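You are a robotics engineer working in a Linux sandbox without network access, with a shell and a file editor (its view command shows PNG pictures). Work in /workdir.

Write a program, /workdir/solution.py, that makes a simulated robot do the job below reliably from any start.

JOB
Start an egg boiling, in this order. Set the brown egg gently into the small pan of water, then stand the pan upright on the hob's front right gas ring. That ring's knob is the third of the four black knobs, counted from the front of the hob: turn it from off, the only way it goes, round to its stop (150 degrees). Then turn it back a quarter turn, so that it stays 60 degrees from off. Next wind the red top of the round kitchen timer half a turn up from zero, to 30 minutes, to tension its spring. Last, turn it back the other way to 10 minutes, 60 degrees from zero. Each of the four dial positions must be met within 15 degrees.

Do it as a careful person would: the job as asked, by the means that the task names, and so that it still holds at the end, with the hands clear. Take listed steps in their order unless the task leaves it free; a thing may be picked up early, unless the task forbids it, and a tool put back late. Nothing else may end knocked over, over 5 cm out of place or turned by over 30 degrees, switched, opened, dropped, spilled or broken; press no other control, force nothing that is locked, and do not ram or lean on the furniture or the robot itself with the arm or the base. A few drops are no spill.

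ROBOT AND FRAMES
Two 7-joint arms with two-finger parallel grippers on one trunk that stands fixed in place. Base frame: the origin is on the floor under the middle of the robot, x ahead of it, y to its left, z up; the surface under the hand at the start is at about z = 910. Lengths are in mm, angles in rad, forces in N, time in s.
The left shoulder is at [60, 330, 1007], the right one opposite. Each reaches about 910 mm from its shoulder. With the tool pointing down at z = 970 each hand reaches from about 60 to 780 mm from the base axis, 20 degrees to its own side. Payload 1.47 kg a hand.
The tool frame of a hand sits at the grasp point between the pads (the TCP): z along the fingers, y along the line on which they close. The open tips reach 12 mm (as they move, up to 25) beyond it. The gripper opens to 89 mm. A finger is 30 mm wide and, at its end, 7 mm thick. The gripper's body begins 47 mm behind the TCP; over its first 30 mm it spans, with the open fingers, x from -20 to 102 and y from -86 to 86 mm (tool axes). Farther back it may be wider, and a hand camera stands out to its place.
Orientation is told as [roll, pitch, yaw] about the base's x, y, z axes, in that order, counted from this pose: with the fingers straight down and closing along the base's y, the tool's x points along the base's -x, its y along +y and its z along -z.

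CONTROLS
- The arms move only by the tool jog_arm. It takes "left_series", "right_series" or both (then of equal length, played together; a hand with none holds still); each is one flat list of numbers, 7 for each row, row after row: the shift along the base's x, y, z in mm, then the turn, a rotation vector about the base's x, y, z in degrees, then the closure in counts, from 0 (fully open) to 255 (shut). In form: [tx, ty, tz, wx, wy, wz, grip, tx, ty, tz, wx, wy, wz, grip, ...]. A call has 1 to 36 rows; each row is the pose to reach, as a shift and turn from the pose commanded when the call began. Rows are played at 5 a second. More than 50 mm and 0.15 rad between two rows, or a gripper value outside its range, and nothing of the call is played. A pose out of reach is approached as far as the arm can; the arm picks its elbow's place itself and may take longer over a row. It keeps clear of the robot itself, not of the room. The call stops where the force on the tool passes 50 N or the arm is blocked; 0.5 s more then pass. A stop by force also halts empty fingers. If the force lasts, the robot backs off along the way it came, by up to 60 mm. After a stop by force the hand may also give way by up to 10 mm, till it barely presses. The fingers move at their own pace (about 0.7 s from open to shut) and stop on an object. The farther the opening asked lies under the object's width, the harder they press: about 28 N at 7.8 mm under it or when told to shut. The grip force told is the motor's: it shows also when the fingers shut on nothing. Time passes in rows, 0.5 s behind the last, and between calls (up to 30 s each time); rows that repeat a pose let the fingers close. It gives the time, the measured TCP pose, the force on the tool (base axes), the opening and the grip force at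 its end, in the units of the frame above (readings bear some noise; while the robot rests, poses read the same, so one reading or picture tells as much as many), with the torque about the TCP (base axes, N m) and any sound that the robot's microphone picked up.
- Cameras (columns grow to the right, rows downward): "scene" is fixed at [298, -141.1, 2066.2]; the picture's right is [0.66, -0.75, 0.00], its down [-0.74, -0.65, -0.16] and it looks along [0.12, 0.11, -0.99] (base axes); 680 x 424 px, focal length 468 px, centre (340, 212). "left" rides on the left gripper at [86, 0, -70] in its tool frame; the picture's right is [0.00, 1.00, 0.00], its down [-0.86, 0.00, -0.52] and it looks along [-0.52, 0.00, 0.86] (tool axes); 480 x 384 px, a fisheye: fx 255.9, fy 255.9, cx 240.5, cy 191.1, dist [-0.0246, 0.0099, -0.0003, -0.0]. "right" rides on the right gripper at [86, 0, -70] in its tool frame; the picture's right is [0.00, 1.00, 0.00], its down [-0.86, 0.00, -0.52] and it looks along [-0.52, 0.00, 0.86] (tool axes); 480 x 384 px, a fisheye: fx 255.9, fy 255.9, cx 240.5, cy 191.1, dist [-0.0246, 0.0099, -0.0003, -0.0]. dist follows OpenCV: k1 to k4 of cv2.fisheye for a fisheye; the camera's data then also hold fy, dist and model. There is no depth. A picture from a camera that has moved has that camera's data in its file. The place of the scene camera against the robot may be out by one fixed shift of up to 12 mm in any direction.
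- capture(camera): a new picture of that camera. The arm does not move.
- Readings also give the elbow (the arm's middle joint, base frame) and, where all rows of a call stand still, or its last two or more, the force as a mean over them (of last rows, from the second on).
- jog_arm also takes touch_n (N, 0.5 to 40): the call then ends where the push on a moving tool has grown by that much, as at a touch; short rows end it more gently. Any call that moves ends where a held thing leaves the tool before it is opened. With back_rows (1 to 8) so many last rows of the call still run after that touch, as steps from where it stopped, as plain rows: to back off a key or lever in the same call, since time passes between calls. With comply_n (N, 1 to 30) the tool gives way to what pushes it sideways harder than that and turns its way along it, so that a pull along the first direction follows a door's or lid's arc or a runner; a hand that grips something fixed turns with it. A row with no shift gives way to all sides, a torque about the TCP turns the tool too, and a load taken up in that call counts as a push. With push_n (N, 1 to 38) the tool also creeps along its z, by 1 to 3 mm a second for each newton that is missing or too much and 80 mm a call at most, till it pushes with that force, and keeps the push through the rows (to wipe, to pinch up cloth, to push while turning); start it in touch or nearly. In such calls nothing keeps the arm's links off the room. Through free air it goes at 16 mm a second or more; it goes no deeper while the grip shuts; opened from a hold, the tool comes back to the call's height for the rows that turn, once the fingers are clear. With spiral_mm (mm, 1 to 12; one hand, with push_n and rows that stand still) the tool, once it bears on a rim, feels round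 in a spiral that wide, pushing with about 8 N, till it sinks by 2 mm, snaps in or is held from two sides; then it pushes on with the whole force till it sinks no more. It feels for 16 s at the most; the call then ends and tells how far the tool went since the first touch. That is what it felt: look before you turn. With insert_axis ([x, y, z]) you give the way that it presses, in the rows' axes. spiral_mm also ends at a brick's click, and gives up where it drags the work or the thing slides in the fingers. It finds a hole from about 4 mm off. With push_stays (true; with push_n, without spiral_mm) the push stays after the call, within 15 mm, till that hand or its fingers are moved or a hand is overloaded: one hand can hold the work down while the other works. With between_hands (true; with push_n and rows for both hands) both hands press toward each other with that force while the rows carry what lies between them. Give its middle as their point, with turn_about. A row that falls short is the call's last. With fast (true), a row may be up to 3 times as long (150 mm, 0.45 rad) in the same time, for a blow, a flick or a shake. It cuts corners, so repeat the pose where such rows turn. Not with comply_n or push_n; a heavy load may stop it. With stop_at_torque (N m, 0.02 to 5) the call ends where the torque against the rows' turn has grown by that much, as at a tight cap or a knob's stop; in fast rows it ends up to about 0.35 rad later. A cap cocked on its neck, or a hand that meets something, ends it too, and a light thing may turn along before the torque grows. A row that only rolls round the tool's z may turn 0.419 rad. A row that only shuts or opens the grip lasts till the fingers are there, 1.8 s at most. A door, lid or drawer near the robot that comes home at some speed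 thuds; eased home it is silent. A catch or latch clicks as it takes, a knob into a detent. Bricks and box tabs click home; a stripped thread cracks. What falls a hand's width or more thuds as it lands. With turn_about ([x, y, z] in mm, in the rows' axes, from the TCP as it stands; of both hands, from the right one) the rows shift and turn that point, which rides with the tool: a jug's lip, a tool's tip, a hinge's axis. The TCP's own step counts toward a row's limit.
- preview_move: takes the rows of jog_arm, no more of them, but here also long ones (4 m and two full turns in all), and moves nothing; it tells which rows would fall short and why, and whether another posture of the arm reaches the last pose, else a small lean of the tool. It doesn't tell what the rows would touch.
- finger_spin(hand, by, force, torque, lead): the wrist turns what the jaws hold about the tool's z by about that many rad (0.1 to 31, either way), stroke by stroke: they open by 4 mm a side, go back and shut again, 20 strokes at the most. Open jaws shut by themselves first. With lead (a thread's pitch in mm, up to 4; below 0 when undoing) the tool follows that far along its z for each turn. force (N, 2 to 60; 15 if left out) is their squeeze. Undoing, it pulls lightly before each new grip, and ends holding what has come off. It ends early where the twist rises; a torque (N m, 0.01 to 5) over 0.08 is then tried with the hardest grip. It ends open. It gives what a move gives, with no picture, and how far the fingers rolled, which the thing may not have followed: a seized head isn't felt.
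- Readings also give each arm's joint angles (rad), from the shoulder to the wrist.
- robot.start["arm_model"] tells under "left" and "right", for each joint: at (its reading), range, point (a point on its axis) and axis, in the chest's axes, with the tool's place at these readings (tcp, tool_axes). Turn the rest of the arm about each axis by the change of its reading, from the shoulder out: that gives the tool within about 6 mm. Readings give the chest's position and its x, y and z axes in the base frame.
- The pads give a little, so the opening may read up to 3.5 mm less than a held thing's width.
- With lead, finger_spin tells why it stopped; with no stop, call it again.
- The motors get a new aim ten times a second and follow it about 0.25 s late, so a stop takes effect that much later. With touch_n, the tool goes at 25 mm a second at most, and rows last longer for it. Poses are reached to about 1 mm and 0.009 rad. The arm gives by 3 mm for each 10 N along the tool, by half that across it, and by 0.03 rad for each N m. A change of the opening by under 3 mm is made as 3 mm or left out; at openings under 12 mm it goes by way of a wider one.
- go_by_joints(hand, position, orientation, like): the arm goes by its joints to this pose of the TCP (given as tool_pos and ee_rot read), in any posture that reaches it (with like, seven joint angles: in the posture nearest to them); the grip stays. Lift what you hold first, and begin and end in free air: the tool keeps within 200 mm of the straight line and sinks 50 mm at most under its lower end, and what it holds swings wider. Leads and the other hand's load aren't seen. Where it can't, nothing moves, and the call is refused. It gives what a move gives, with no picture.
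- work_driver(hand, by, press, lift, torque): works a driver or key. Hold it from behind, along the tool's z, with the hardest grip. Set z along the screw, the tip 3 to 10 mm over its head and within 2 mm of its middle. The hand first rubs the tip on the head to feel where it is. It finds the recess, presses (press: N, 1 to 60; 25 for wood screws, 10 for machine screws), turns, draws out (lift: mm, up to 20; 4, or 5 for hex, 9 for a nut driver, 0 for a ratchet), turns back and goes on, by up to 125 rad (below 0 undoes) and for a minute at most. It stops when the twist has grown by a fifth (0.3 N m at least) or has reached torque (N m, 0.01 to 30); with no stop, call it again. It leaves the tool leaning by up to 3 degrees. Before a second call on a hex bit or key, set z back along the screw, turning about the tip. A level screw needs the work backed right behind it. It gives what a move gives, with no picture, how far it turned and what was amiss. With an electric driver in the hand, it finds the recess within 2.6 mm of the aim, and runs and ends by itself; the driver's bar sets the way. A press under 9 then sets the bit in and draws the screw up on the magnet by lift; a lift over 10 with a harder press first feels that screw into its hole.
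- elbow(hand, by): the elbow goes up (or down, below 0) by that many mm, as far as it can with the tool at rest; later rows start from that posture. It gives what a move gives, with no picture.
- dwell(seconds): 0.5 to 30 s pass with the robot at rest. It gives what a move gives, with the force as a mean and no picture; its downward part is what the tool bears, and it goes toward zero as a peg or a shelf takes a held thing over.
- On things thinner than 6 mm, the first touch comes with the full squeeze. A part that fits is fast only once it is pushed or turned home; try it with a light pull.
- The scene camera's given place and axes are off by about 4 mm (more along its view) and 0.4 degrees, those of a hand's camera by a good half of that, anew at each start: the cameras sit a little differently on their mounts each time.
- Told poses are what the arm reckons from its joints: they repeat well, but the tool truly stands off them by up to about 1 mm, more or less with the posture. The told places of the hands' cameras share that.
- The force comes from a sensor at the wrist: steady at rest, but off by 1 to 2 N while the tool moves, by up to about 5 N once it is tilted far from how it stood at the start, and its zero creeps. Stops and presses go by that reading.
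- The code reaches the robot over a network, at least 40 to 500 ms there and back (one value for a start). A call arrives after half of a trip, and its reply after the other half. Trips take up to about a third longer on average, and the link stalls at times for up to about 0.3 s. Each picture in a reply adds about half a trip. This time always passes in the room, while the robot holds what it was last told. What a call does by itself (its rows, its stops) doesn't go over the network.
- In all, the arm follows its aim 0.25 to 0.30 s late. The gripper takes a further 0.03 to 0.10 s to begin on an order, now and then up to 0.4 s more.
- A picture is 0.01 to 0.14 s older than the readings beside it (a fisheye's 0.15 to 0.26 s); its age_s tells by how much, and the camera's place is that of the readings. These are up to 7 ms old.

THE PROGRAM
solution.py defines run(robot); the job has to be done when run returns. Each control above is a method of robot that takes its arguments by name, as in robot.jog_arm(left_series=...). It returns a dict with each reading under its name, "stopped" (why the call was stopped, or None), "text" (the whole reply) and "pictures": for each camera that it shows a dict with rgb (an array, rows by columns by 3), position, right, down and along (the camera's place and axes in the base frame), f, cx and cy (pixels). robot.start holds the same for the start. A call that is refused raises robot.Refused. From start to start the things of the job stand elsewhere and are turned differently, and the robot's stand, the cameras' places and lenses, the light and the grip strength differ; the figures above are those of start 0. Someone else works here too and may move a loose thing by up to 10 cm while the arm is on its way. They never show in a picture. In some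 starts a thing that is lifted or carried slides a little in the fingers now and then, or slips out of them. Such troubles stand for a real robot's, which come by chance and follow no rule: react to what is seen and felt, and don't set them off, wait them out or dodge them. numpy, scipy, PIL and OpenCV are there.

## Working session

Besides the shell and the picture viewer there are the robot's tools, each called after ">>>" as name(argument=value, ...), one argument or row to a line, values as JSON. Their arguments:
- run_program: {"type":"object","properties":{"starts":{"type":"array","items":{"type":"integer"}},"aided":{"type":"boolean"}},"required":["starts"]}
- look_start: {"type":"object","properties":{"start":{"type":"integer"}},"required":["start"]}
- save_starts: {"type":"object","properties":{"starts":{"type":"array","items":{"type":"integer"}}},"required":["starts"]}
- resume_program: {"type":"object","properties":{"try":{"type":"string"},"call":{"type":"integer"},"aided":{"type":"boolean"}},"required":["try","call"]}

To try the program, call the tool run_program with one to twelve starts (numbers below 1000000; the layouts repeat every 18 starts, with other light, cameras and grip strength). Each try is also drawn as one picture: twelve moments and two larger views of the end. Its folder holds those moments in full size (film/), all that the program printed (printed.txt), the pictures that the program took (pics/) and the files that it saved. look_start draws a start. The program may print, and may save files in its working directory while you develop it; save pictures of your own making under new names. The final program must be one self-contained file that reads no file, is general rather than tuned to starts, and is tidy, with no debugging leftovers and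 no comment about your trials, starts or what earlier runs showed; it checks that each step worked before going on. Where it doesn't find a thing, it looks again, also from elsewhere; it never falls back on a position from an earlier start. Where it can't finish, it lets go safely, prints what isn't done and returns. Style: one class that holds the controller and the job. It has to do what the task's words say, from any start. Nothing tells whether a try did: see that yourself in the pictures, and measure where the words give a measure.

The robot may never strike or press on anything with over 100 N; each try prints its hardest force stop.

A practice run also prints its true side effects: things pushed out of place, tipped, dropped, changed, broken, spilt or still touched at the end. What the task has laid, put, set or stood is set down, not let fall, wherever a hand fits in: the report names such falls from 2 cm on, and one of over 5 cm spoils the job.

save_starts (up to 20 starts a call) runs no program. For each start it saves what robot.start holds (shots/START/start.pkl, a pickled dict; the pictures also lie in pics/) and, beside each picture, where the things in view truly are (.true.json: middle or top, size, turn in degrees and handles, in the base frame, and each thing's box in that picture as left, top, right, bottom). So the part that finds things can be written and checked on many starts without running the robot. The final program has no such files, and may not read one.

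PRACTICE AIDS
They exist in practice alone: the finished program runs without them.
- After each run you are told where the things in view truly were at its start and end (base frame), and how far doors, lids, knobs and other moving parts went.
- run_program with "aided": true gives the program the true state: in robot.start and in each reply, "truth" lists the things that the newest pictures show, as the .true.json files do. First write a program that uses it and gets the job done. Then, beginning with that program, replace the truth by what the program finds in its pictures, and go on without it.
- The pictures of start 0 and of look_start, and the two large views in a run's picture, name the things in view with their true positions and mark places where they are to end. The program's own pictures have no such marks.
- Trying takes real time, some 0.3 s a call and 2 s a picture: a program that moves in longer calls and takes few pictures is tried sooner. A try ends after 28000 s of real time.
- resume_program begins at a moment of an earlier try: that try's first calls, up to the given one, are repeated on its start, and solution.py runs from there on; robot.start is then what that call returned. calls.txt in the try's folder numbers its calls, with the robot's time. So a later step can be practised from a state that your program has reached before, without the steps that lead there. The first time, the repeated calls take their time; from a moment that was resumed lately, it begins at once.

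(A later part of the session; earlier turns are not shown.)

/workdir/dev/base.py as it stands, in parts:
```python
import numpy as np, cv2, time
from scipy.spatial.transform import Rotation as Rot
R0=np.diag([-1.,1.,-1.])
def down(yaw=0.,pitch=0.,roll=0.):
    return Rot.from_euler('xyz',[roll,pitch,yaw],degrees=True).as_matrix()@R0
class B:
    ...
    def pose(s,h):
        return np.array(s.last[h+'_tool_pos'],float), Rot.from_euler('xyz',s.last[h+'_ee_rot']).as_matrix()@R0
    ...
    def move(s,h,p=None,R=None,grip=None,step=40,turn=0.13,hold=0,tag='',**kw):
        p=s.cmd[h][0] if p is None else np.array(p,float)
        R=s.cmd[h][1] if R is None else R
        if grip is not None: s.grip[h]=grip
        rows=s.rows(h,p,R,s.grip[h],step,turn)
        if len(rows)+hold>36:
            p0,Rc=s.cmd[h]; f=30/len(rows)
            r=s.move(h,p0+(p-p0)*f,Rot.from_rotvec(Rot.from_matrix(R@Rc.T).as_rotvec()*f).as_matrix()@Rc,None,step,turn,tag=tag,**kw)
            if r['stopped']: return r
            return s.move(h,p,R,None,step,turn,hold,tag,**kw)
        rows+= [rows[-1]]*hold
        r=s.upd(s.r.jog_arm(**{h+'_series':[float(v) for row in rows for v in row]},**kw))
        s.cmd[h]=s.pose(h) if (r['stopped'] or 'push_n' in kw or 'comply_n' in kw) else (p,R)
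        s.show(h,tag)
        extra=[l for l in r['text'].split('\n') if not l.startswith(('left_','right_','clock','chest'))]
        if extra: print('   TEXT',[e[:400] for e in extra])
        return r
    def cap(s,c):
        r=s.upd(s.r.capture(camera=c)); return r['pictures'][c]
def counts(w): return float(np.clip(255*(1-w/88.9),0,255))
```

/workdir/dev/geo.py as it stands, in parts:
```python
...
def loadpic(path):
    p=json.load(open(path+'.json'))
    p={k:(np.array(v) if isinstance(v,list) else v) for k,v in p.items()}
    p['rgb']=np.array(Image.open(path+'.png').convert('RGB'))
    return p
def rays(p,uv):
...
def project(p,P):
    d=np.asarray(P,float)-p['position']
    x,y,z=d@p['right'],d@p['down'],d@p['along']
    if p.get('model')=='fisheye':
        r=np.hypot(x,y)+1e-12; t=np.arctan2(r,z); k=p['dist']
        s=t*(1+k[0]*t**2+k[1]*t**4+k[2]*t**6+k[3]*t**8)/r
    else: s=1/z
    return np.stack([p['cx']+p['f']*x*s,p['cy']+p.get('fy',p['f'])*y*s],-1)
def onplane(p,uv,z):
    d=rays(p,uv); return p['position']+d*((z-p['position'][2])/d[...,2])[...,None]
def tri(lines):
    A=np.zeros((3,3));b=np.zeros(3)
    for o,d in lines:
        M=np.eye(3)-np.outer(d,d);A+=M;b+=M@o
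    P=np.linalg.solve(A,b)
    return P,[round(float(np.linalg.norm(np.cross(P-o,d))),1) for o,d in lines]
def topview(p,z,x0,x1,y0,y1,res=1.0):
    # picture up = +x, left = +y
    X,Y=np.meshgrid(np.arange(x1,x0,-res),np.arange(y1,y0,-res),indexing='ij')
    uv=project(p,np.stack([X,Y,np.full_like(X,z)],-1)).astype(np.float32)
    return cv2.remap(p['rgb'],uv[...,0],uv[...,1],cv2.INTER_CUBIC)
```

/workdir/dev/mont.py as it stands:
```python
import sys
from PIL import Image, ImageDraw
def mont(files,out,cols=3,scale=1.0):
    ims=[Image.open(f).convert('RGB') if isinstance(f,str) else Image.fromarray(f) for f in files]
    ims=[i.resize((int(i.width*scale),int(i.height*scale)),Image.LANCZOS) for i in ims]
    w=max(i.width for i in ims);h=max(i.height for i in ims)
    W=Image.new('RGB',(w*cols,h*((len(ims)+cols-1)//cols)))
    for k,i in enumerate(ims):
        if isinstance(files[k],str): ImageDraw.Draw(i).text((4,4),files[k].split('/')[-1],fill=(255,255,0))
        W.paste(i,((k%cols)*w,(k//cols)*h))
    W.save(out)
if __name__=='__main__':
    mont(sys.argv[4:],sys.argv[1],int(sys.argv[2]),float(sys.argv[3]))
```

View /workdir/dev/m.png

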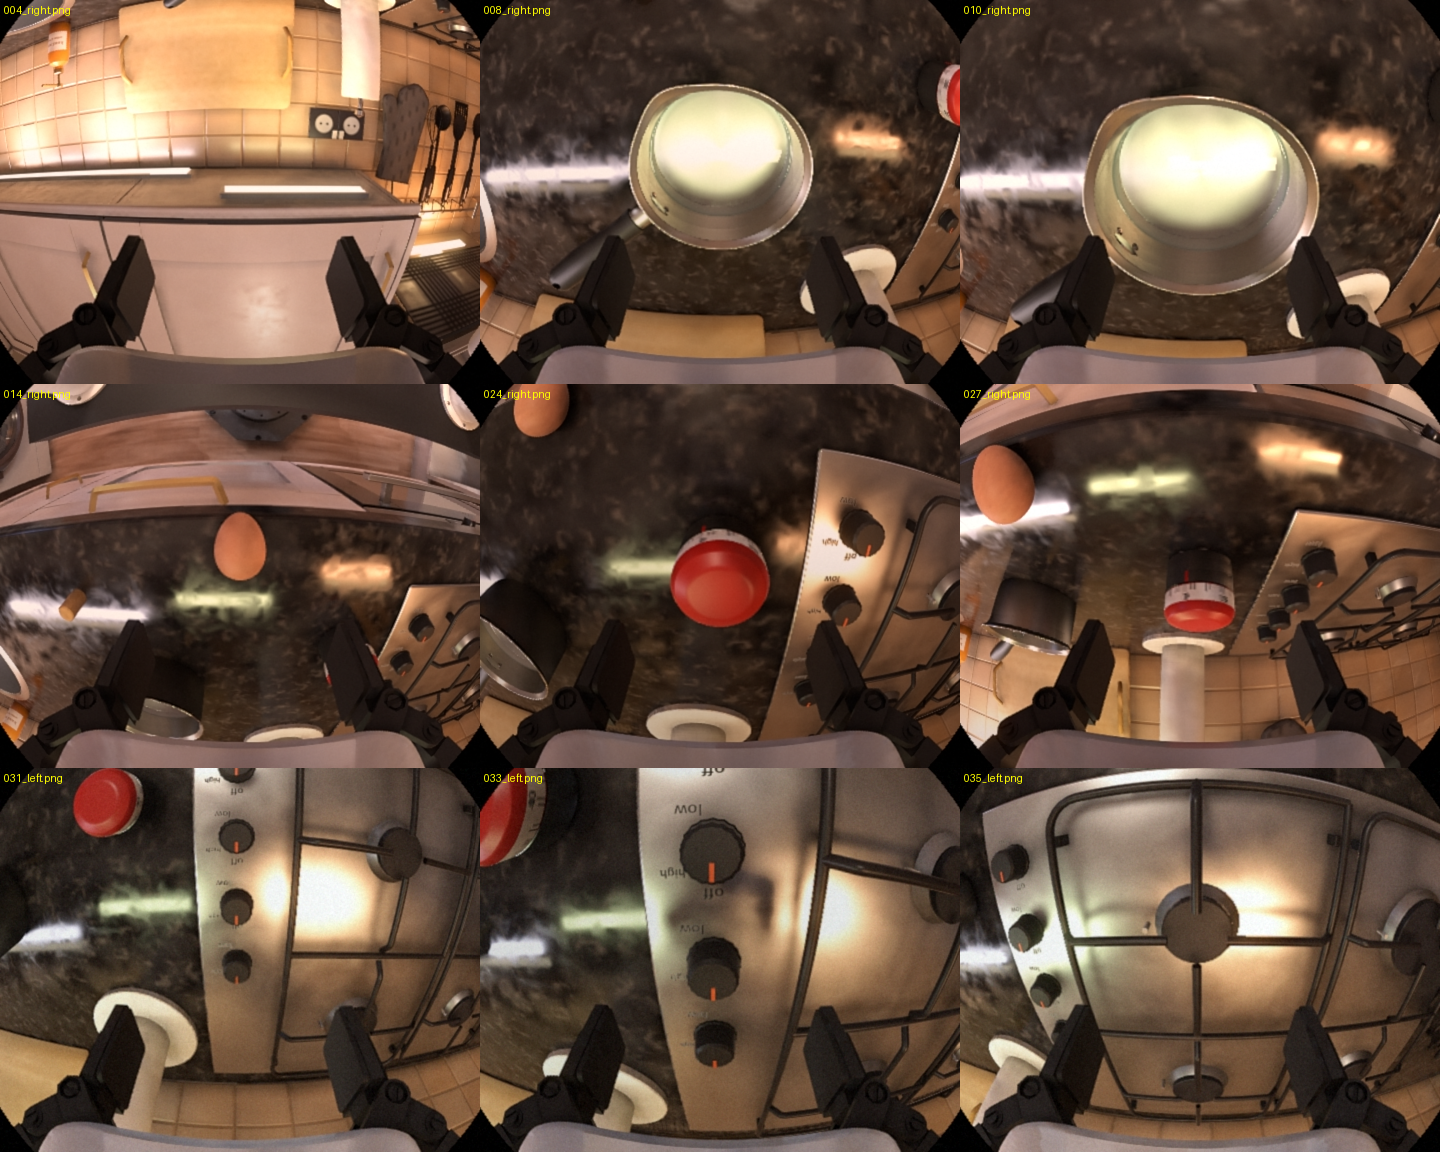

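```bash
cd /workdir; python3 - <<'E'
import sys; sys.path.insert(0,'dev')
from geo import *
from mont import mont
P='runs/002_start0/pics/'
def grid(im,x1,y1,res,step=20):
    im=im.copy()
    for k in range(0,im.shape[0],int(step/res)): im[k,::4]=(0,255,255)
    for k in range(0,im.shape[1],int(step/res)): im[::4,k]=(0,255,255)
    return im
a=loadpic(P+'008_right.png'[:-4]); b=loadpic(P+'010_right')
out=[]
for p in (a,b):
    out.append(grid(topview(p,982,427,667,-393,-93,0.625),0,0,0.625))
k=loadpic(P+'033_left'); out.append(grid(topview(k,941,450,642,62,302,0.5),0,0,0.5))
t=loadpic(P+'024_right'); out.append(grid(topview(t,965,386,482,-9,111,0.25),0,0,0.25,10))
r=loadpic(P+'035_left'); out.append(grid(topview(r,953,360,600,180,480,0.625),0,0,0.625))
t=loadpic(P+'027_right'); out.append(cv2.resize(t['rgb'][150:270,165:315],None,fx=3.2,fy=3.2,interpolation=cv2.INTER_CUBIC))
mont(out,'dev/m.png',3)
# rim height: fit circle radius on the far and near rim
for p,pts in ((a,[(240,84),(240,248),(333,165)]),(b,[(240,96),(240,295),(359,195)])):
    for z in (975,980,985,990):
        Q=onplane(p,pts,z); print(z,np.round(np.hypot(Q[:,0]-527,Q[:,1]+193),1))
E
```

```text
975 [66.6 73.1 69.7]
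980 [67.2 68.3 68. ]
985 [67.9 63.4 66.4]
990 [68.5 58.6 65. ]
975 [66.6 76.6 69.8]
980 [67.4 69.6 67.6]
985 [68.3 62.6 65.7]
990 [69.2 55.6 63.9]
```

View /workdir/dev/m.png

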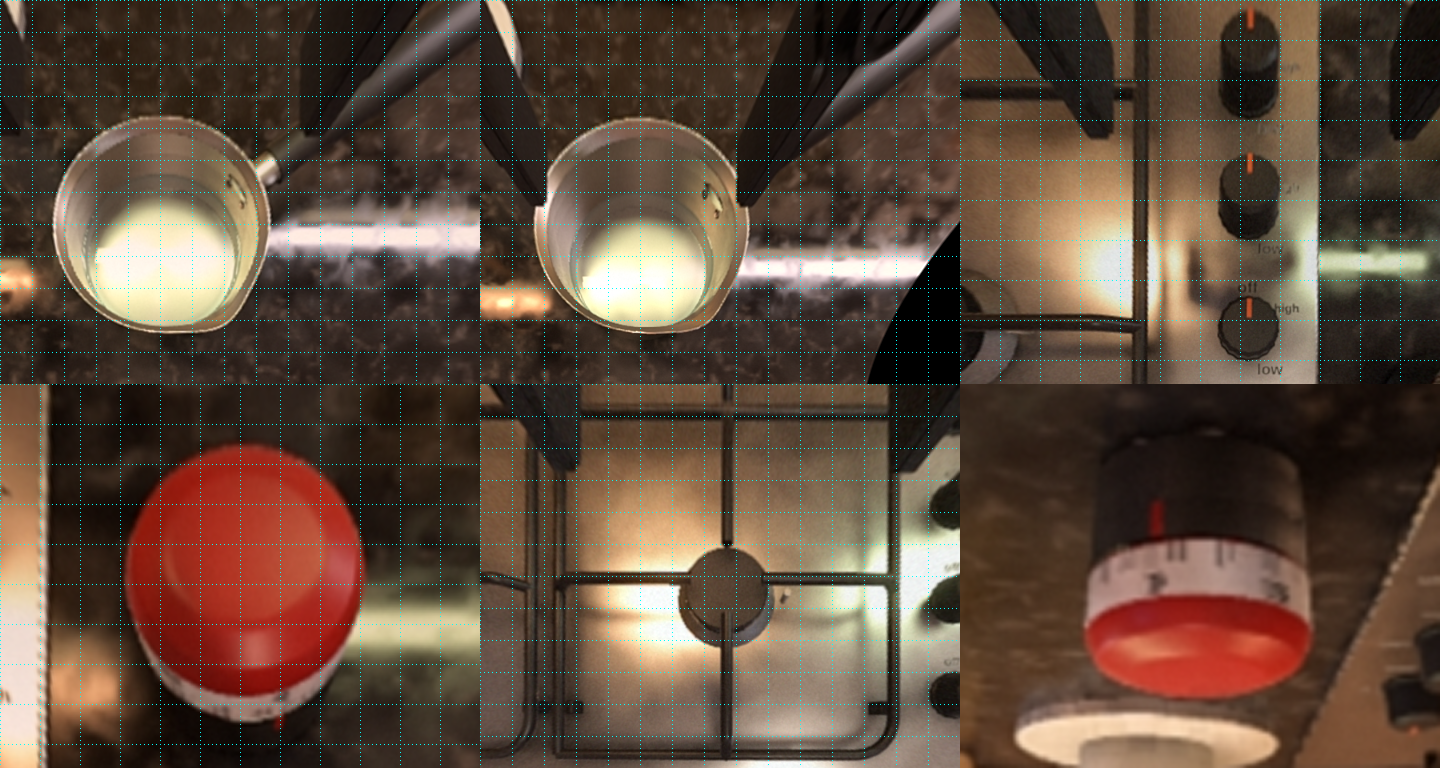

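```bash
cd /workdir; sed -i "s/startswith(('left_','right_','clock','chest'))/startswith(('left','right','clock','chest'))/" dev/base.py
cat > dev/e2.py <<'E'
def fold(a,lo): return (a-lo)%180+lo
def run(robot):
    b=B(robot); h='right'
    egg=np.array(b.T['egg']['centre']); pan=np.array(b.T['milk pan_top']['top']); hy=b.T['milk pan_top']['yaw']
    y=fold(b.T['egg']['yaw']+90,-160)
    b.move(h,[egg[0],egg[1],1020],down(y),grip=counts(65)); b.cap(h)
    b.move(h,[egg[0],egg[1],941],step=20,touch_n=6); b.cap(h)
    b.move(h,grip=counts(41),hold=2); b.cap(h)
    b.move(h,[egg[0],egg[1],1030],step=25,hold=3); b.cap(h)
    b.move(h,[pan[0],pan[1],1030],down(-45),hold=3); b.cap(h)
    b.move(h,[pan[0],pan[1],960],step=20,hold=3)
    b.move(h,[pan[0],pan[1],944],step=3,touch_n=2); b.cap(h)
    b.move(h,hold=3)
    b.move(h,grip=counts(55),hold=2); b.cap(h)
    b.move(h,[pan[0],pan[1],1060],step=25); b.cap(h)
    u=np.array([np.cos(np.radians(hy)),np.sin(np.radians(hy)),0]); n=np.array([-u[1],u[0],0])
    c=pan+u*140
    b.move(h,[c[0],c[1],1060],down(hy),grip=0);b.cap(h)
    b.move(h,[c[0],c[1],1060],down(hy-90));b.cap(h)
    c2=c+n*110
    b.move(h,[c2[0],c2[1],1030],down(hy-90,-35));b.cap(h)
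    b.move(h,[c[0],c[1],1060],down(hy-180));b.cap(h)
    c=pan+u*125
    b.move(h,[c[0],c[1],1060],down(hy-180),grip=counts(55));b.cap(h)
    b.move(h,[c[0],c[1],985],step=20,touch_n=6);b.cap(h)
    b.move(h,grip=255,hold=3);b.cap(h)
    b.move(h,hold=3)
    for z in (988,992,998,1010,1020):
        b.move(h,[c[0],c[1],z],step=3,hold=3);b.cap(h); print(b.T['milk pan'])
    b.r.dwell(seconds=3);b.cap(h); print(b.T['milk pan'])
    b.move(h,[c[0],c[1],985],step=3,hold=3)
    b.move(h,grip=counts(55),hold=2)
    b.move(h,[c[0],c[1],1060]);b.cap(h)
E
cat dev/base.py dev/e2.py > solution.py
```

```text
(no output)
```

>>> run_program(
  starts=[0],
  aided=true,
)

```text
start 0: the program ran to its end; ended at 65 s after 49 calls; force stops 0; side effects: none; picture: runs/003_start0/film.png
truly, at the start (base frame, mm): egg middle [301.0, -77.0, 929.0], turned -93.0 degrees; milk pan top [527.0, -193.0, 915.0], turned -58.0 degrees; milk pan middle [564.0, -258.0, 959.0], turned -58.0 degrees; front right gas ring top [480.0, 330.0, 953.0], turned -90.0 degrees; front right hob knob middle [550.0, 162.0, 929.0], turned to 0.0 degrees (shut 0.0, open 150.0); dial middle [436.0, 51.0, 958.0], turned to 0.0 degrees (shut 0.0, open 355.0); cork middle [370.0, -270.0, 928.0], turned -90.0 degrees; kitchen timer middle [436.0, 51.0, 927.0], turned -70.0 degrees; front left hob knob middle [410.0, 162.0, 929.0], turned to 0.0 degrees (shut 0.0, open 150.0); back left hob knob middle [480.0, 162.0, 929.0], turned to 0.0 degrees (shut 0.0, open 150.0); right pan support middle [600.0, 330.0, 935.0], turned -90.0 degrees; back right hob knob middle [620.0, 162.0, 929.0], turned to 0.0 degrees (shut 0.0, open 150.0)
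truly, at the end (base frame, mm): egg middle [527.0, -193.0, 934.0], turned -136.0 degrees; milk pan top [527.0, -193.0, 915.0], turned -58.0 degrees; milk pan middle [564.0, -258.0, 959.0], turned -58.0 degrees; front right gas ring top [480.0, 330.0, 953.0], turned -90.0 degrees; front right hob knob middle [550.0, 162.0, 929.0], turned to 0.0 degrees (shut 0.0, open 150.0); dial middle [436.0, 51.0, 958.0], turned to 0.0 degrees (shut 0.0, open 355.0); cork middle [370.0, -270.0, 928.0], turned -90.0 degrees; serving board middle [841.0, -340.0, 1062.0], turned -90.0 degrees; front left hob knob middle [410.0, 162.0, 929.0], turned to 0.0 degrees (shut 0.0, open 150.0); back left hob knob middle [480.0, 162.0, 929.0], turned to 0.0 degrees (shut 0.0, open 150.0); kitchen timer middle [436.0, 51.0, 927.0], turned -70.0 degrees; kitchen roll middle [750.0, 17.0, 1042.0], turned -90.0 degrees; kitchen roll holder middle [750.0, 17.0, 1058.0], turned -90.0 degrees; right pan support middle [600.0, 330.0, 935.0], turned -90.0 degrees; back right hob knob middle [620.0, 162.0, 929.0], turned to 0.0 degrees (shut 0.0, open 150.0)
truly, parts that move: front right hob knob turns from 0 (shut) to 150 (open) degrees: 0 at the start, 0 to 0 on the way, 0 at the end; dial turns from 0 (shut) to 355 (open) degrees: 0 at the start, 0 to 0 on the way, 0 at the end; front left hob knob turns from 0 (shut) to 150 (open) degrees: 0 at the start, 0 to 0 on the way, 0 at the end; back left hob knob turns from 0 (shut) to 150 (open) degrees: 0 at the start, 0 to 0 on the way, 0 at the end; back right hob knob turns from 0 (shut) to 150 (open) degrees: 0 at the start, 0 to 0 on the way, 0 at the end; oven temperature dial turns from 0 (shut) to 250 (open) degrees: 0 at the start, 0 to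 0 on the way, 0 at the end; dishwasher door turns from 0 (shut) to 88 (open) degrees: -0 at the start, -0 to -0 on the way, -0 at the end
45.0, 98.0], 'yaw': -58.0, 'tilt': 0, 'foot_top_z': [910.0, 1008.0], 'handles': [[613.0, -328.0, 986.0]]}
 right t 47.1 pos [542.8, -330.3, 1008.4] rot [1.000e-01 1.860e+01 1.219e+02] F [-0.2, -0.1, -0.2] M [0.01, -0.03, 0.01] w 0.0 gf 22.3 q [ 1.78  0.48 -1.84  2.08  0.23  1.02  0.86] el [83.8, -198.0, 1273.0] stop None
{'name': 'milk pan', 'centre': [564.0, -258.0, 959.0], 'size': [288.0, 145.0, 98.0], 'yaw': -58.0, 'tilt': 0, 'foot_top_z': [910.0, 1008.0], 'handles': [[613.0, -328.0, 986.0]]}
 right t 49.1 pos [542.7, -330.6, 1014.1] rot [1.000e-01 1.870e+01 1.219e+02] F [-0.4, -0.2, -0.2] M [0.02, -0.07, 0.03] w 0.0 gf 22.5 q [ 1.78  0.48 -1.85  2.07  0.23  1.03  0.86] el [82.9, -198.0, 1272.9] stop None
{'name': 'milk pan', 'centre': [564.0, -258.0, 959.0], 'size': [288.0, 145.0, 98.0], 'yaw': -58.0, 'tilt': 0, 'foot_top_z': [910.0, 1008.0], 'handles': [[613.0, -328.0, 986.0]]}
 right t 51.5 pos [542.6, -330.1, 1026.2] rot [1.000e-01 1.860e+01 1.219e+02] F [-0.2, -0.1, -0.2] M [0.01, -0.03, 0.02] w 0.0 gf 22.6 q [ 1.79  0.49 -1.87  2.04  0.23  1.06  0.85] el [81.8, -198.2, 1273.1] stop None
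{'name': 'milk pan', 'centre': [564.0, -258.0, 959.0], 'size': [288.0, 145.0, 98.0], 'yaw': -58.0, 'tilt': 0, 'foot_top_z': [910.0, 1008.0], 'handles': [[613.0, -328.0, 986.0]]}
 right t 54.0 pos [542.6, -330.5, 1035.8] rot [1.000e-01 1.860e+01 1.219e+02] F [-0.4, 0.0, -0.3] M [-0.01, -0.06, 0.02] w 0.0 gf 22.7 q [ 1.8   0.48 -1.89  2.02  0.21  1.09  0.86] el [81.2, -202.0, 1275.0] stop None
{'name': 'milk pan', 'centre': [564.0, -258.0, 959.0], 'size': [288.0, 145.0, 98.0], 'yaw': -58.0, 'tilt': 0, 'foot_top_z': [910.0, 1008.0], 'handles': [[613.0, -328.0, 986.0]]}
{'name': 'milk pan', 'centre': [564.0, -258.0, 959.0], 'size': [288.0, 145.0, 98.0], 'yaw': -58.0, 'tilt': 0, 'foot_top_z': [910.0, 1008.0], 'handles': [[613.0, -328.0, 986.0]]}
 right t 62.0 pos [543.2, -330.7, 1001.4] rot [1.000e-01 1.860e+01 1.219e+02] F [-0.2, -0.3, 0.0] M [0.03, -0.02, 0.02] w 0.0 gf 22.5 q [ 1.77  0.48 -1.82  2.09  0.23  1.    0.87] el [84.9, -199.9, 1272.9] stop None
 right t 63.7 pos [543.2, -330.7, 1001.4] rot [1.000e-01 1.860e+01 1.219e+02] F [-0.3, -0.2, 0.0] M [0.03, -0.05, 0.03] w 54.9 gf 0.1 q [ 1.77  0.48 -1.82  2.09  0.23  1.    0.87] el [84.9, -199.9, 1272.9] stop None
 right t 64.8 pos [542.9, -331.0, 1076.2] rot [  0.   18.7 121.8] F [-0.2, 0.1, -0.1] M [-0.02, -0.03, 0.0] w 54.9 gf 0.0 q [ 1.81  0.47 -1.93  1.92  0.2   1.19  0.85] el [79.9, -205.1, 1276.2] stop None
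```

```bash
cd /workdir; R=$(ls -d runs/* | tail -1); sed -e 's/ el \[[^]]*\]//' $R/printed.txt | cut -c1-230; ls $R/pics | grep png | tr '\n' ' '
```

```text
 right t 1.9 pos [300.5, -77.2, 1020.1] rot [-0.1 -0.1 -3. ] F [-0.1, -0.3, 0.1] M [0.03, -0.02, 0.0] w 64.7 gf 0.1 q [ 1.16 -0.46 -0.29  2.31 -0.13  1.28 -2.15] stop None
 right t 6.0 pos [300.6, -76.9, 940.3] rot [ 0.  -0.1 -3. ] F [0.1, -0.2, 0.0] M [0.02, 0.02, 0.01] w 64.7 gf 0.0 q [ 1.14 -0.4  -0.31  2.49 -0.14  1.03 -2.16] stop None
 right t 7.8 pos [300.5, -76.9, 940.5] rot [ 0.  -0.1 -3. ] F [0.1, 0.0, 0.1] M [0.02, 0.02, 0.01] w 41.1 gf 1.1 q [ 1.14 -0.4  -0.31  2.49 -0.14  1.03 -2.16] stop None
 right t 10.2 pos [301.0, -77.6, 1029.5] rot [ 0.  -0.1 -3. ] F [0.0, -0.2, -0.8] M [0.03, 0.01, 0.01] w 41.1 gf 1.2 q [ 1.18 -0.47 -0.3   2.28 -0.14  1.31 -2.15] stop None
 right t 13.2 pos [527.5, -193.3, 1029.6] rot [  0.    0.  -44.9] F [-0.1, 0.0, -0.5] M [0.01, -0.01, 0.0] w 41.1 gf 0.4 q [ 0.89  0.04 -0.61  1.83  0.02  1.29 -2.09] stop None
 right t 15.7 pos [527.4, -193.3, 959.9] rot [  0.    0.  -44.8] F [0.0, -0.1, -0.5] M [0.01, 0.0, 0.01] w 41.1 gf 0.9 q [ 0.86  0.08 -0.6   1.98  0.05  1.09 -2.11] stop None
 right t 17.9 pos [527.1, -193.2, 944.6] rot [  0.    0.  -44.8] F [-0.4, -0.2, 0.0] M [0.03, -0.05, 0.0] w 41.1 gf 1.3 q [ 0.86  0.09 -0.59  2.01  0.06  1.05 -2.12] stop stopped in row 6 (right hand): the force on the tool change
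   TEXT ["stopped in row 6 (right hand): the force on the tool changed by as much as was asked; the commanded pose now lies on the row's line, as far along as the tool got"]
 right t 19.7 pos [527.2, -193.2, 944.7] rot [  0.    0.  -44.8] F [-0.2, -0.2, -0.2] M [0.03, -0.02, 0.01] w 41.1 gf 0.9 q [ 0.86  0.09 -0.59  2.01  0.06  1.05 -2.12] stop None
 right t 21.2 pos [527.2, -193.2, 944.8] rot [  0.    0.  -44.8] F [0.0, -0.2, 0.2] M [0.03, 0.0, 0.0] w 55.1 gf 0.0 q [ 0.86  0.09 -0.59  2.01  0.06  1.05 -2.12] stop None
 right t 23.2 pos [526.7, -193.2, 1060.4] rot [  0.    0.  -44.8] F [-0.1, -0.2, -0.2] M [0.04, -0.01, 0.0] w 55.1 gf 0.0 q [ 0.84  0.03 -0.56  1.75  0.02  1.37 -2.09] stop None
 right t 25.2 pos [601.1, -311.9, 1060.2] rot [ -0.1   0.1 -58.1] F [-0.2, 0.1, 0.1] M [0.0, -0.02, -0.01] w 88.9 gf 0.0 q [ 0.59  0.27 -0.67  1.49  0.17  1.44 -2.21] stop None
 right t 28.8 pos [601.5, -311.4, 1060.0] rot [-1.000e-01  0.000e+00 -1.483e+02] F [-0.2, -0.2, -0.1] M [0.03, -0.02, 0.0] w 88.9 gf 0.2 q [ 0.78  0.33 -0.92  1.49  0.26  1.45 -0.69] stop None
 right t 30.6 pos [644.3, -284.9, 1046.4] rot [   0.3  -16.3 -148.3] F [0.1, -0.4, -0.1] M [0.05, 0.02, -0.01] w 88.9 gf 0.1 q [ 0.37  0.89 -0.75  0.58  0.4   2.02 -0.64] stop None
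 right t 34.2 pos [550.4, -343.2, 1076.4] rot [  0.   18.7 121.7] F [-0.3, 0.1, -0.8] M [-0.04, -0.04, 0.01] w 88.9 gf 0.1 q [ 1.75  0.45 -1.89  1.9   0.19  1.18  0.84] stop None
 right t 35.6 pos [542.5, -330.6, 1076.6] rot [1.000e-01 1.870e+01 1.219e+02] F [0.1, 0.0, -0.2] M [0.0, 0.0, 0.0] w 54.9 gf 0.0 q [ 1.8   0.48 -1.93  1.92  0.21  1.2   0.84] stop None
 right t 39.6 pos [542.9, -330.1, 1000.9] rot [1.000e-01 1.870e+01 1.219e+02] F [-0.2, -0.2, -0.3] M [0.0, -0.03, 0.01] w 54.9 gf 0.0 q [ 1.77  0.48 -1.82  2.09  0.23  1.    0.87] stop None
 right t 41.8 pos [542.9, -330.2, 1000.8] rot [1.000e-01 1.860e+01 1.219e+02] F [-0.4, -0.2, -0.1] M [0.02, -0.05, 0.02] w 0.0 gf 22.6 q [ 1.77  0.48 -1.82  2.1   0.23  1.    0.87] stop None
 right t 43.6 pos [542.9, -330.2, 1000.8] rot [1.000e-01 1.860e+01 1.219e+02] F [-0.3, 0.0, -0.2] M [-0.01, -0.05, 0.01] w 0.0 gf 22.5 q [ 1.77  0.48 -1.82  2.1   0.23  1.    0.87] stop None
 right t 45.1 pos [542.9, -330.1, 1003.8] rot [1.000e-01 1.870e+01 1.219e+02] F [-0.1, -0.3, 0.0] M [0.05, -0.02, 0.01] w 0.0 gf 21.9 q [ 1.77  0.48 -1.83  2.09  0.23  1.    0.87] stop None
{'name': 'milk pan', 'centre': [564.0, -258.0, 959.0], 'size': [288.0, 145.0, 98.0], 'yaw': -58.0, 'tilt': 0, 'foot_top_z': [910.0, 1008.0], 'handles': [[613.0, -328.0, 986.0]]}
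 right t 47.1 pos [542.8, -330.3, 1008.4] rot [1.000e-01 1.860e+01 1.219e+02] F [-0.2, -0.1, -0.2] M [0.01, -0.03, 0.01] w 0.0 gf 22.3 q [ 1.78  0.48 -1.84  2.08  0.23  1.02  0.86] stop None
{'name': 'milk pan', 'centre': [564.0, -258.0, 959.0], 'size': [288.0, 145.0, 98.0], 'yaw': -58.0, 'tilt': 0, 'foot_top_z': [910.0, 1008.0], 'handles': [[613.0, -328.0, 986.0]]}
 right t 49.1 pos [542.7, -330.6, 1014.1] rot [1.000e-01 1.870e+01 1.219e+02] F [-0.4, -0.2, -0.2] M [0.02, -0.07, 0.03] w 0.0 gf 22.5 q [ 1.78  0.48 -1.85  2.07  0.23  1.03  0.86] stop None
{'name': 'milk pan', 'centre': [564.0, -258.0, 959.0], 'size': [288.0, 145.0, 98.0], 'yaw': -58.0, 'tilt': 0, 'foot_top_z': [910.0, 1008.0], 'handles': [[613.0, -328.0, 986.0]]}
 right t 51.5 pos [542.6, -330.1, 1026.2] rot [1.000e-01 1.860e+01 1.219e+02] F [-0.2, -0.1, -0.2] M [0.01, -0.03, 0.02] w 0.0 gf 22.6 q [ 1.79  0.49 -1.87  2.04  0.23  1.06  0.85] stop None
{'name': 'milk pan', 'centre': [564.0, -258.0, 959.0], 'size': [288.0, 145.0, 98.0], 'yaw': -58.0, 'tilt': 0, 'foot_top_z': [910.0, 1008.0], 'handles': [[613.0, -328.0, 986.0]]}
 right t 54.0 pos [542.6, -330.5, 1035.8] rot [1.000e-01 1.860e+01 1.219e+02] F [-0.4, 0.0, -0.3] M [-0.01, -0.06, 0.02] w 0.0 gf 22.7 q [ 1.8   0.48 -1.89  2.02  0.21  1.09  0.86] stop None
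{'name': 'milk pan', 'centre': [564.0, -258.0, 959.0], 'size': [288.0, 145.0, 98.0], 'yaw': -58.0, 'tilt': 0, 'foot_top_z': [910.0, 1008.0], 'handles': [[613.0, -328.0, 986.0]]}
{'name': 'milk pan', 'centre': [564.0, -258.0, 959.0], 'size': [288.0, 145.0, 98.0], 'yaw': -58.0, 'tilt': 0, 'foot_top_z': [910.0, 1008.0], 'handles': [[613.0, -328.0, 986.0]]}
 right t 62.0 pos [543.2, -330.7, 1001.4] rot [1.000e-01 1.860e+01 1.219e+02] F [-0.2, -0.3, 0.0] M [0.03, -0.02, 0.02] w 0.0 gf 22.5 q [ 1.77  0.48 -1.82  2.09  0.23  1.    0.87] stop None
 right t 63.7 pos [543.2, -330.7, 1001.4] rot [1.000e-01 1.860e+01 1.219e+02] F [-0.3, -0.2, 0.0] M [0.03, -0.05, 0.03] w 54.9 gf 0.1 q [ 1.77  0.48 -1.82  2.09  0.23  1.    0.87] stop None
 right t 64.8 pos [542.9, -331.0, 1076.2] rot [  0.   18.7 121.8] F [-0.2, 0.1, -0.1] M [-0.02, -0.03, 0.0] w 54.9 gf 0.0 q [ 1.81  0.47 -1.93  1.92  0.2   1.19  0.85] stop None
000_left.png 000_right.png 000_scene.png 002_right.png 005_right.png 007_right.png 009_right.png 012_right.png 015_right.png 019_right.png 021_right.png 024_right.png 026_right.png 029_right.png 031_right.png 034_right.png 036_right.png 039_right.png 042_right.png 045_right.png 047_right.png 049_right.png 052_right.png 054_right.png 059_right.png 
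```

```bash
cd /workdir; P=runs/003_start0/pics; python3 dev/mont.py dev/m.png 3 1 $P/002_right.png $P/007_right.png $P/012_right.png $P/019_right.png $P/021_right.png $P/024_right.png $P/026_right.png $P/029_right.png $P/031_right.png
```

```text
(no output)
```

View /workdir/dev/m.png

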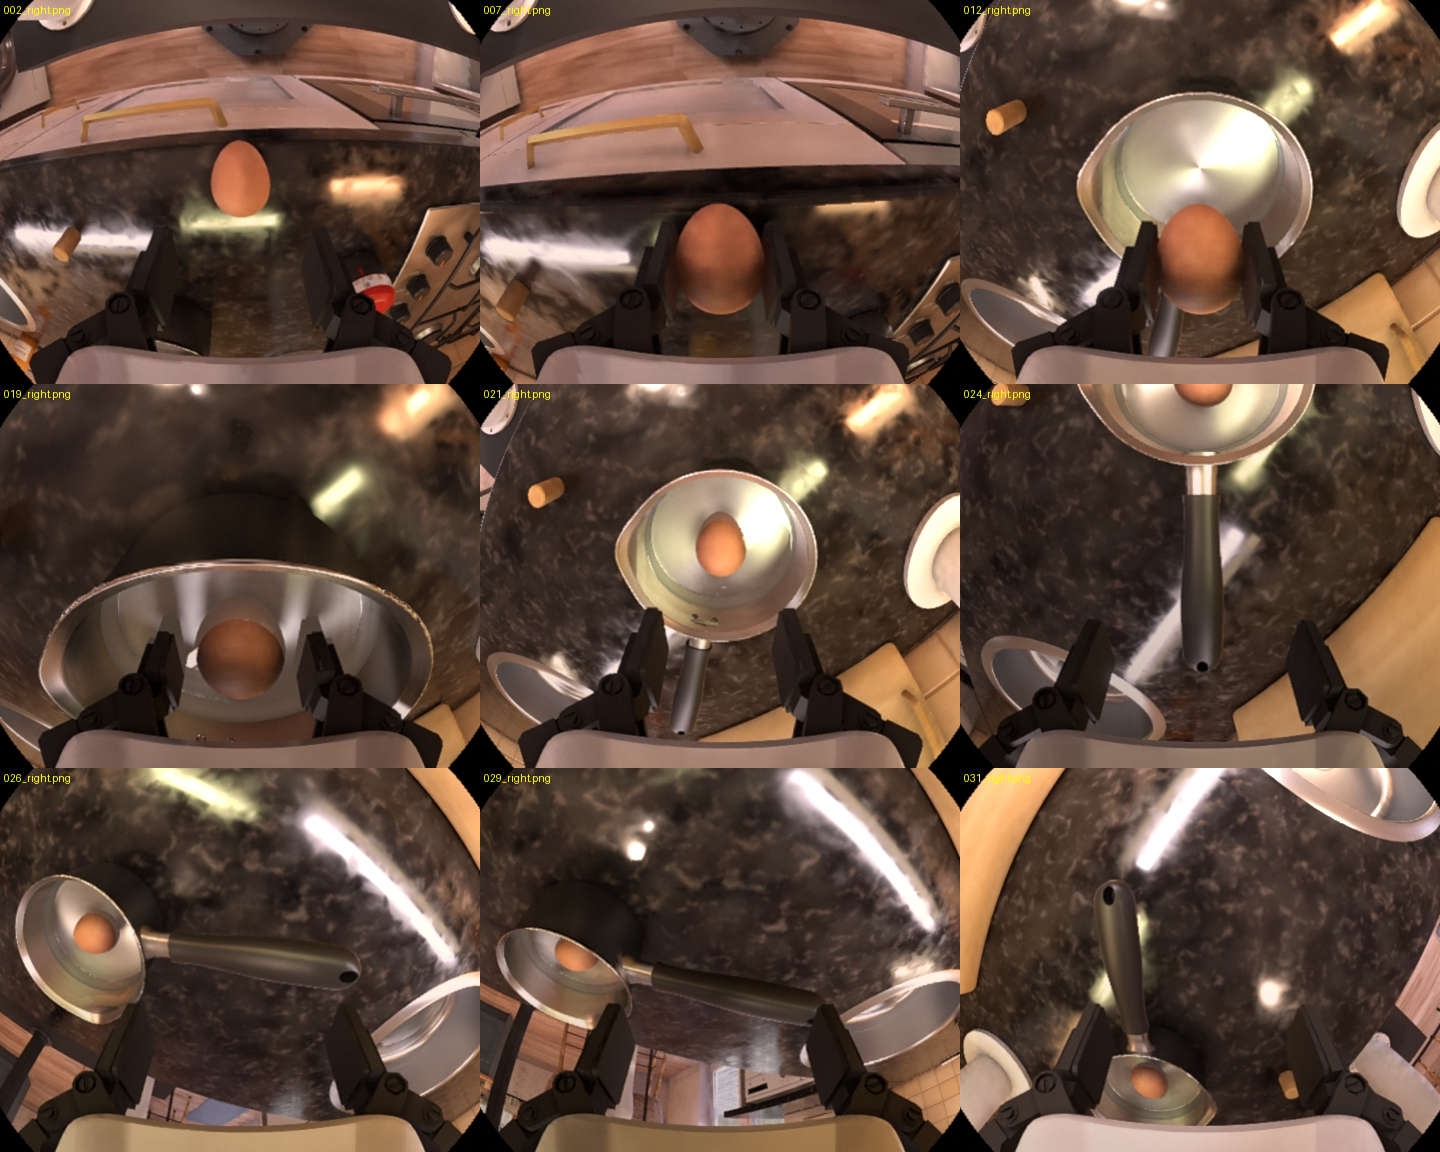

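```bash
cd /workdir; python3 - <<'E'
import sys; sys.path.insert(0,'dev')
from geo import *
from mont import mont
P='runs/003_start0/pics/'
pan=np.array([527,-193,0]); u=np.array([np.cos(np.radians(-58)),np.sin(np.radians(-58)),0]); n=np.array([-u[1],u[0],0])
pp={k:loadpic(P+f'{k:03d}_right') for k in (21,24,26,29,31)}
def T(name,d):
    X,e=tri([(pp[k]['position'],rays(pp[k],uv)) for k,uv in d.items()]); print(name,np.round([(X-pan)@u,(X-pan)@n,X[2]],1),e)
T('hole',{24:(1202-960,666-384),26:(348,976-768),31:(1108-960,895-768)})
T('ferrule end',{24:(1202-960,495-384),26:(169,946-768),29:(652-480,976-768),31:(1136-960,1035-768)})
# side view: project onto vertical plane through the handle
out=[]
for k in (26,29):
    S,Z=np.meshgrid(np.arange(-80,240,0.5),np.arange(1040,900,-0.5))
    uv=project(pp[k],pan+S[...,None]*u+Z[...,None]*np.array([0,0,1])).astype(np.float32)
    im=cv2.remap(pp[k]['rgb'],uv[...,0],uv[...,1],cv2.INTER_CUBIC); im=(255*(im/255)**.6).astype(np.uint8); im[::40,::4]=(0,255,255); im[::4,::40]=(0,255,255); out.append(im)
for k in (24,26):
    S,N=np.meshgrid(np.arange(-80,240,0.5),np.arange(70,-70,-0.5))
    Z=986+(S-160)*np.tan(np.radians(13))
    uv=project(pp[k],pan+S[...,None]*u+N[...,None]*n+Z[...,None]*np.array([0,0,1])).astype(np.float32)
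    im=cv2.remap(pp[k]['rgb'],uv[...,0],uv[...,1],cv2.INTER_CUBIC); im=(255*(im/255)**.6).astype(np.uint8); im[20::40,::4]=(0,255,255); im[::4,::40]=(0,255,255); out.append(im)
mont(out,'dev/m.png',2)
E
python3 - <<'E'
s=open('/workdir/dev/base.py').read()
s=s.replace("s.cmd[h]=s.pose(h) if (r['stopped'] or","off=np.linalg.norm(s.pose(h)[0]-p)>6 or np.linalg.norm(Rot.from_matrix(s.pose(h)[1]@R.T).as_rotvec())>0.06\n        if off: print('   OFF')\n        s.cmd[h]=s.pose(h) if (r['stopped'] or off or")
s=s.replace("import numpy as np, cv2, time","import numpy as np, cv2, time\nnp.set_printoptions(suppress=True,linewidth=200)")
open('/workdir/dev/base.py','w').write(s)
E
cat runs/003_start0/calls.txt | sed -n 1,22p | cut -c1-100
```

```text
hole [ 2.0600e+02 -5.0000e-01  1.0101e+03] [0.2, 0.2, 0.1]
ferrule end [ 8.780e+01 -2.000e-01  9.716e+02] [3.9, 0.4, 2.7, 3.9]
1 1.9 s jog_arm
2 2.0 s capture
3 6.0 s jog_arm
4 6.2 s capture
5 7.8 s jog_arm
6 8.0 s capture
7 10.2 s jog_arm
8 10.4 s capture
9 13.2 s jog_arm
10 13.4 s capture
11 15.7 s jog_arm
12 17.9 s jog_arm
13 18.1 s capture
14 19.7 s jog_arm
15 21.2 s jog_arm
16 21.4 s capture
17 23.2 s jog_arm
18 23.4 s capture
19 25.2 s jog_arm
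20 25.4 s capture
21 28.8 s jog_arm
22 29.0 s capture
```

View /workdir/dev/m.png

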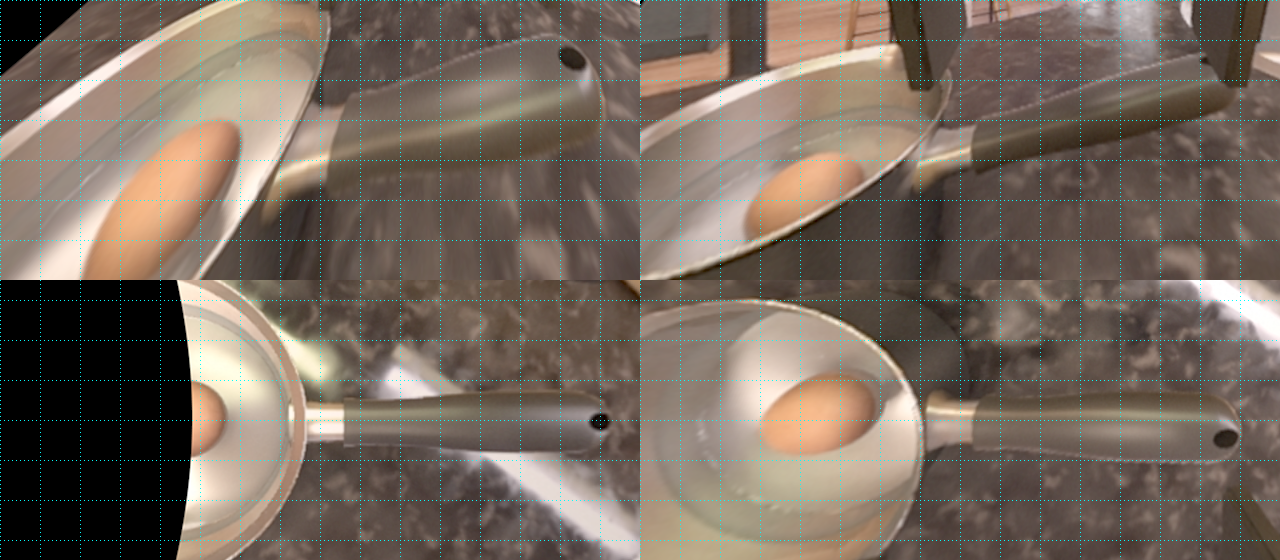

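```bash
cd /workdir; cat > dev/e3.py <<'E'
def run(robot):
    b=B(robot); h='right'
    b.cap('scene')
    pan=np.array([527,-193,915.]); hy=-58
    u=np.array([np.cos(np.radians(hy)),np.sin(np.radians(hy)),0]); n=np.array([-u[1],u[0],0])
    c=pan+u*110
    b.move(h,[c[0],c[1],1060],down(hy-90),grip=counts(55))
    b.move(h,[c[0],c[1],1060],down(hy-180),grip=counts(55));b.cap(h)
    b.move(h,[c[0],c[1],975],step=20,touch_n=6)
    b.move(h,grip=255,hold=3);b.cap(h)
    b.move(h,hold=3)
    for z in (978,982,988,1000,1010):
        b.move(h,[c[0],c[1],z],step=3,hold=3);b.cap(h); print(b.T['milk pan']['centre'],b.T['milk pan']['tilt'],b.T['milk pan_top']['top'])
    b.r.dwell(seconds=3);b.cap(h); print(b.T['milk pan']['centre'],b.T['milk pan']['tilt'],b.T['milk pan_top']['top'])
    b.move(h,[c[0],c[1],975],step=3,hold=3)
    b.move(h,grip=counts(55),hold=2)
    b.move(h,[c[0],c[1],1060]);b.cap(h)
E
cat dev/base.py dev/e3.py > solution.py
cat > dev/last.sh <<'E'
R=$(ls -d /workdir/runs/* | tail -1); echo $R; sed -e 's/ el \[[^]]*\]//' -e 's/ stop None//' $R/printed.txt | cut -c1-${1:-200}
E
```

```text
(no output)
```

>>> resume_program(
  try="003_start0",
  call=17,
  aided=true,
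)

```text
start 0: the program ran to its end; ended at 61 s after 24 calls; force stops 0; side effects: none; picture: runs/004_start0/film.png
truly, at the start (base frame, mm): egg middle [301.0, -77.0, 929.0], turned -93.0 degrees; milk pan top [527.0, -193.0, 915.0], turned -58.0 degrees; milk pan middle [564.0, -258.0, 959.0], turned -58.0 degrees; front right gas ring top [480.0, 330.0, 953.0], turned -90.0 degrees; front right hob knob middle [550.0, 162.0, 929.0], turned to 0.0 degrees (shut 0.0, open 150.0); dial middle [436.0, 51.0, 958.0], turned to 0.0 degrees (shut 0.0, open 355.0); cork middle [370.0, -270.0, 928.0], turned -90.0 degrees; kitchen timer middle [436.0, 51.0, 927.0], turned -70.0 degrees; front left hob knob middle [410.0, 162.0, 929.0], turned to 0.0 degrees (shut 0.0, open 150.0); back left hob knob middle [480.0, 162.0, 929.0], turned to 0.0 degrees (shut 0.0, open 150.0); right pan support middle [600.0, 330.0, 935.0], turned -90.0 degrees; back right hob knob middle [620.0, 162.0, 929.0], turned to 0.0 degrees (shut 0.0, open 150.0)
truly, at the end (base frame, mm): egg middle [524.0, -187.0, 934.0], turned -135.0 degrees; milk pan top [528.0, -194.0, 915.0], turned -58.0 degrees; milk pan middle [565.0, -259.0, 959.0], turned -58.0 degrees; front right gas ring top [480.0, 330.0, 953.0], turned -90.0 degrees; front right hob knob middle [550.0, 162.0, 929.0], turned to 0.0 degrees (shut 0.0, open 150.0); dial middle [436.0, 51.0, 958.0], turned to 0.0 degrees (shut 0.0, open 355.0); cork middle [370.0, -270.0, 928.0], turned -90.0 degrees; serving board middle [841.0, -340.0, 1062.0], turned -90.0 degrees; kitchen roll middle [750.0, 17.0, 1042.0], turned -90.0 degrees; front left hob knob middle [410.0, 162.0, 929.0], turned to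 0.0 degrees (shut 0.0, open 150.0); kitchen roll holder middle [750.0, 17.0, 1058.0], turned -90.0 degrees; back left hob knob middle [480.0, 162.0, 929.0], turned to 0.0 degrees (shut 0.0, open 150.0); kitchen timer middle [436.0, 51.0, 927.0], turned -70.0 degrees; right pan support middle [600.0, 330.0, 935.0], turned -90.0 degrees; back right hob knob middle [620.0, 162.0, 929.0], turned to 0.0 degrees (shut 0.0, open 150.0)
truly, parts that move: front right hob knob turns from 0 (shut) to 150 (open) degrees: 0 at the start, 0 to 0 on the way, 0 at the end; dial turns from 0 (shut) to 355 (open) degrees: 0 at the start, 0 to 0 on the way, 0 at the end; front left hob knob turns from 0 (shut) to 150 (open) degrees: 0 at the start, 0 to 0 on the way, 0 at the end; back left hob knob turns from 0 (shut) to 150 (open) degrees: 0 at the start, 0 to 0 on the way, 0 at the end; back right hob knob turns from 0 (shut) to 150 (open) degrees: 0 at the start, 0 to 0 on the way, 0 at the end; dishwasher door turns from 0 (shut) to 88 (open) degrees: -0 at the start, -0 to -0 on the way, -0 at the end
74.5] rot [ -0.1   0.1 121.9] F [-0.1, -0.3, 0.2] M [0.04, 0.0, 0.0] w 55.1 gf 0.1 q [ 0.92  0.29 -0.94  1.79  0.25  1.19  0.92] el [163.0, -265.1, 1279.0] stop None
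 right t 36.8 pos [585.0, -285.7, 974.7] rot [ -0.1   0.1 122. ] F [-0.3, -0.7, 0.4] M [0.01, 0.08, 0.01] w 24.7 gf 27.3 q [ 0.92  0.29 -0.94  1.79  0.25  1.19  0.92] el [163.0, -265.1, 1279.0] stop None
 right t 38.6 pos [584.8, -285.7, 974.7] rot [  0.   0. 122.] F [-1.5, -1.1, 0.0] M [0.07, -0.21, 0.19] w 24.7 gf 28.1 q [ 0.92  0.29 -0.94  1.78  0.25  1.19  0.92] el [163.0, -265.1, 1279.0] stop None
 right t 40.1 pos [584.7, -285.6, 976.8] rot [ -0.1   0.1 122.1] F [-1.1, 0.1, -3.2] M [0.02, 0.01, 0.11] w 24.7 gf 28.0 q [ 0.92  0.29 -0.94  1.78  0.25  1.19  0.92] el [162.1, -266.1, 1279.1] stop None
[564.0, -258.0, 961.0] 1 [527.0, -193.0, 915.0]
 right t 42.1 pos [585.1, -286.0, 980.6] rot [ -0.1   0.1 122. ] F [-0.5, 0.1, -3.4] M [0.01, 0.0, 0.05] w 24.7 gf 28.3 q [ 0.92  0.28 -0.94  1.78  0.24  1.2   0.92] el [162.0, -267.0, 1279.2] stop None
[564.0, -259.0, 963.0] 2 [527.0, -193.0, 915.0]
 right t 44.1 pos [585.5, -286.0, 986.7] rot [ -0.1   0.1 122. ] F [-0.5, 0.1, -3.5] M [0.01, 0.01, 0.05] w 24.7 gf 27.7 q [ 0.92  0.28 -0.94  1.76  0.24  1.22  0.93] el [160.9, -268.1, 1280.0] stop None
[565.0, -260.0, 968.0] 4 [530.0, -197.0, 919.0]
 right t 46.5 pos [585.6, -286.4, 1000.5] rot [  0.1  -0.1 121.9] F [0.9, -0.9, -3.9] M [-0.1, -0.08, -0.03] w 24.7 gf 27.9 q [ 0.91  0.28 -0.94  1.72  0.24  1.26  0.93] el [161.1, -269.2, 1280.0] stop None
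[567.0, -261.0, 978.0] 8 [534.0, -202.0, 924.0]
 right t 49.0 pos [585.6, -286.6, 1010.0] rot [  0.1   0.2 121.9] F [0.1, -0.2, -5.4] M [-0.27, -0.2, -0.01] w 24.7 gf 27.3 q [ 0.91  0.27 -0.94  1.7   0.22  1.28  0.94] el [159.9, -271.1, 1281.1] stop None
[567.0, -263.0, 985.0] 11 [536.0, -206.0, 927.0]
[567.0, -263.0, 985.0] 11 [536.0, -206.0, 927.0]
 right t 56.9 pos [585.5, -286.0, 976.6] rot [  0.2  -0.5 122. ] F [0.4, -0.9, -0.9] M [0.02, -0.13, 0.05] w 24.7 gf 28.2 q [ 0.93  0.31 -0.96  1.77  0.28  1.21  0.9 ] el [165.1, -261.0, 1277.0] stop None
 right t 59.1 pos [585.4, -286.0, 976.6] rot [  0.3  -0.7 122. ] F [-0.2, -0.2, 0.0] M [0.03, -0.03, 0.0] w 55.1 gf 0.0 q [ 0.92  0.31 -0.96  1.77  0.28  1.22  0.9 ] el [166.0, -261.0, 1276.9] stop None
 right t 60.4 pos [585.0, -286.1, 1059.6] rot [  0.2  -0.2 122. ] F [-0.2, -0.1, -0.1] M [0.01, -0.02, 0.0] w 55.1 gf 0.1 q [ 0.91  0.27 -0.96  1.56  0.22  1.43  0.94] el [159.9, -272.0, 1280.9] stop None
```

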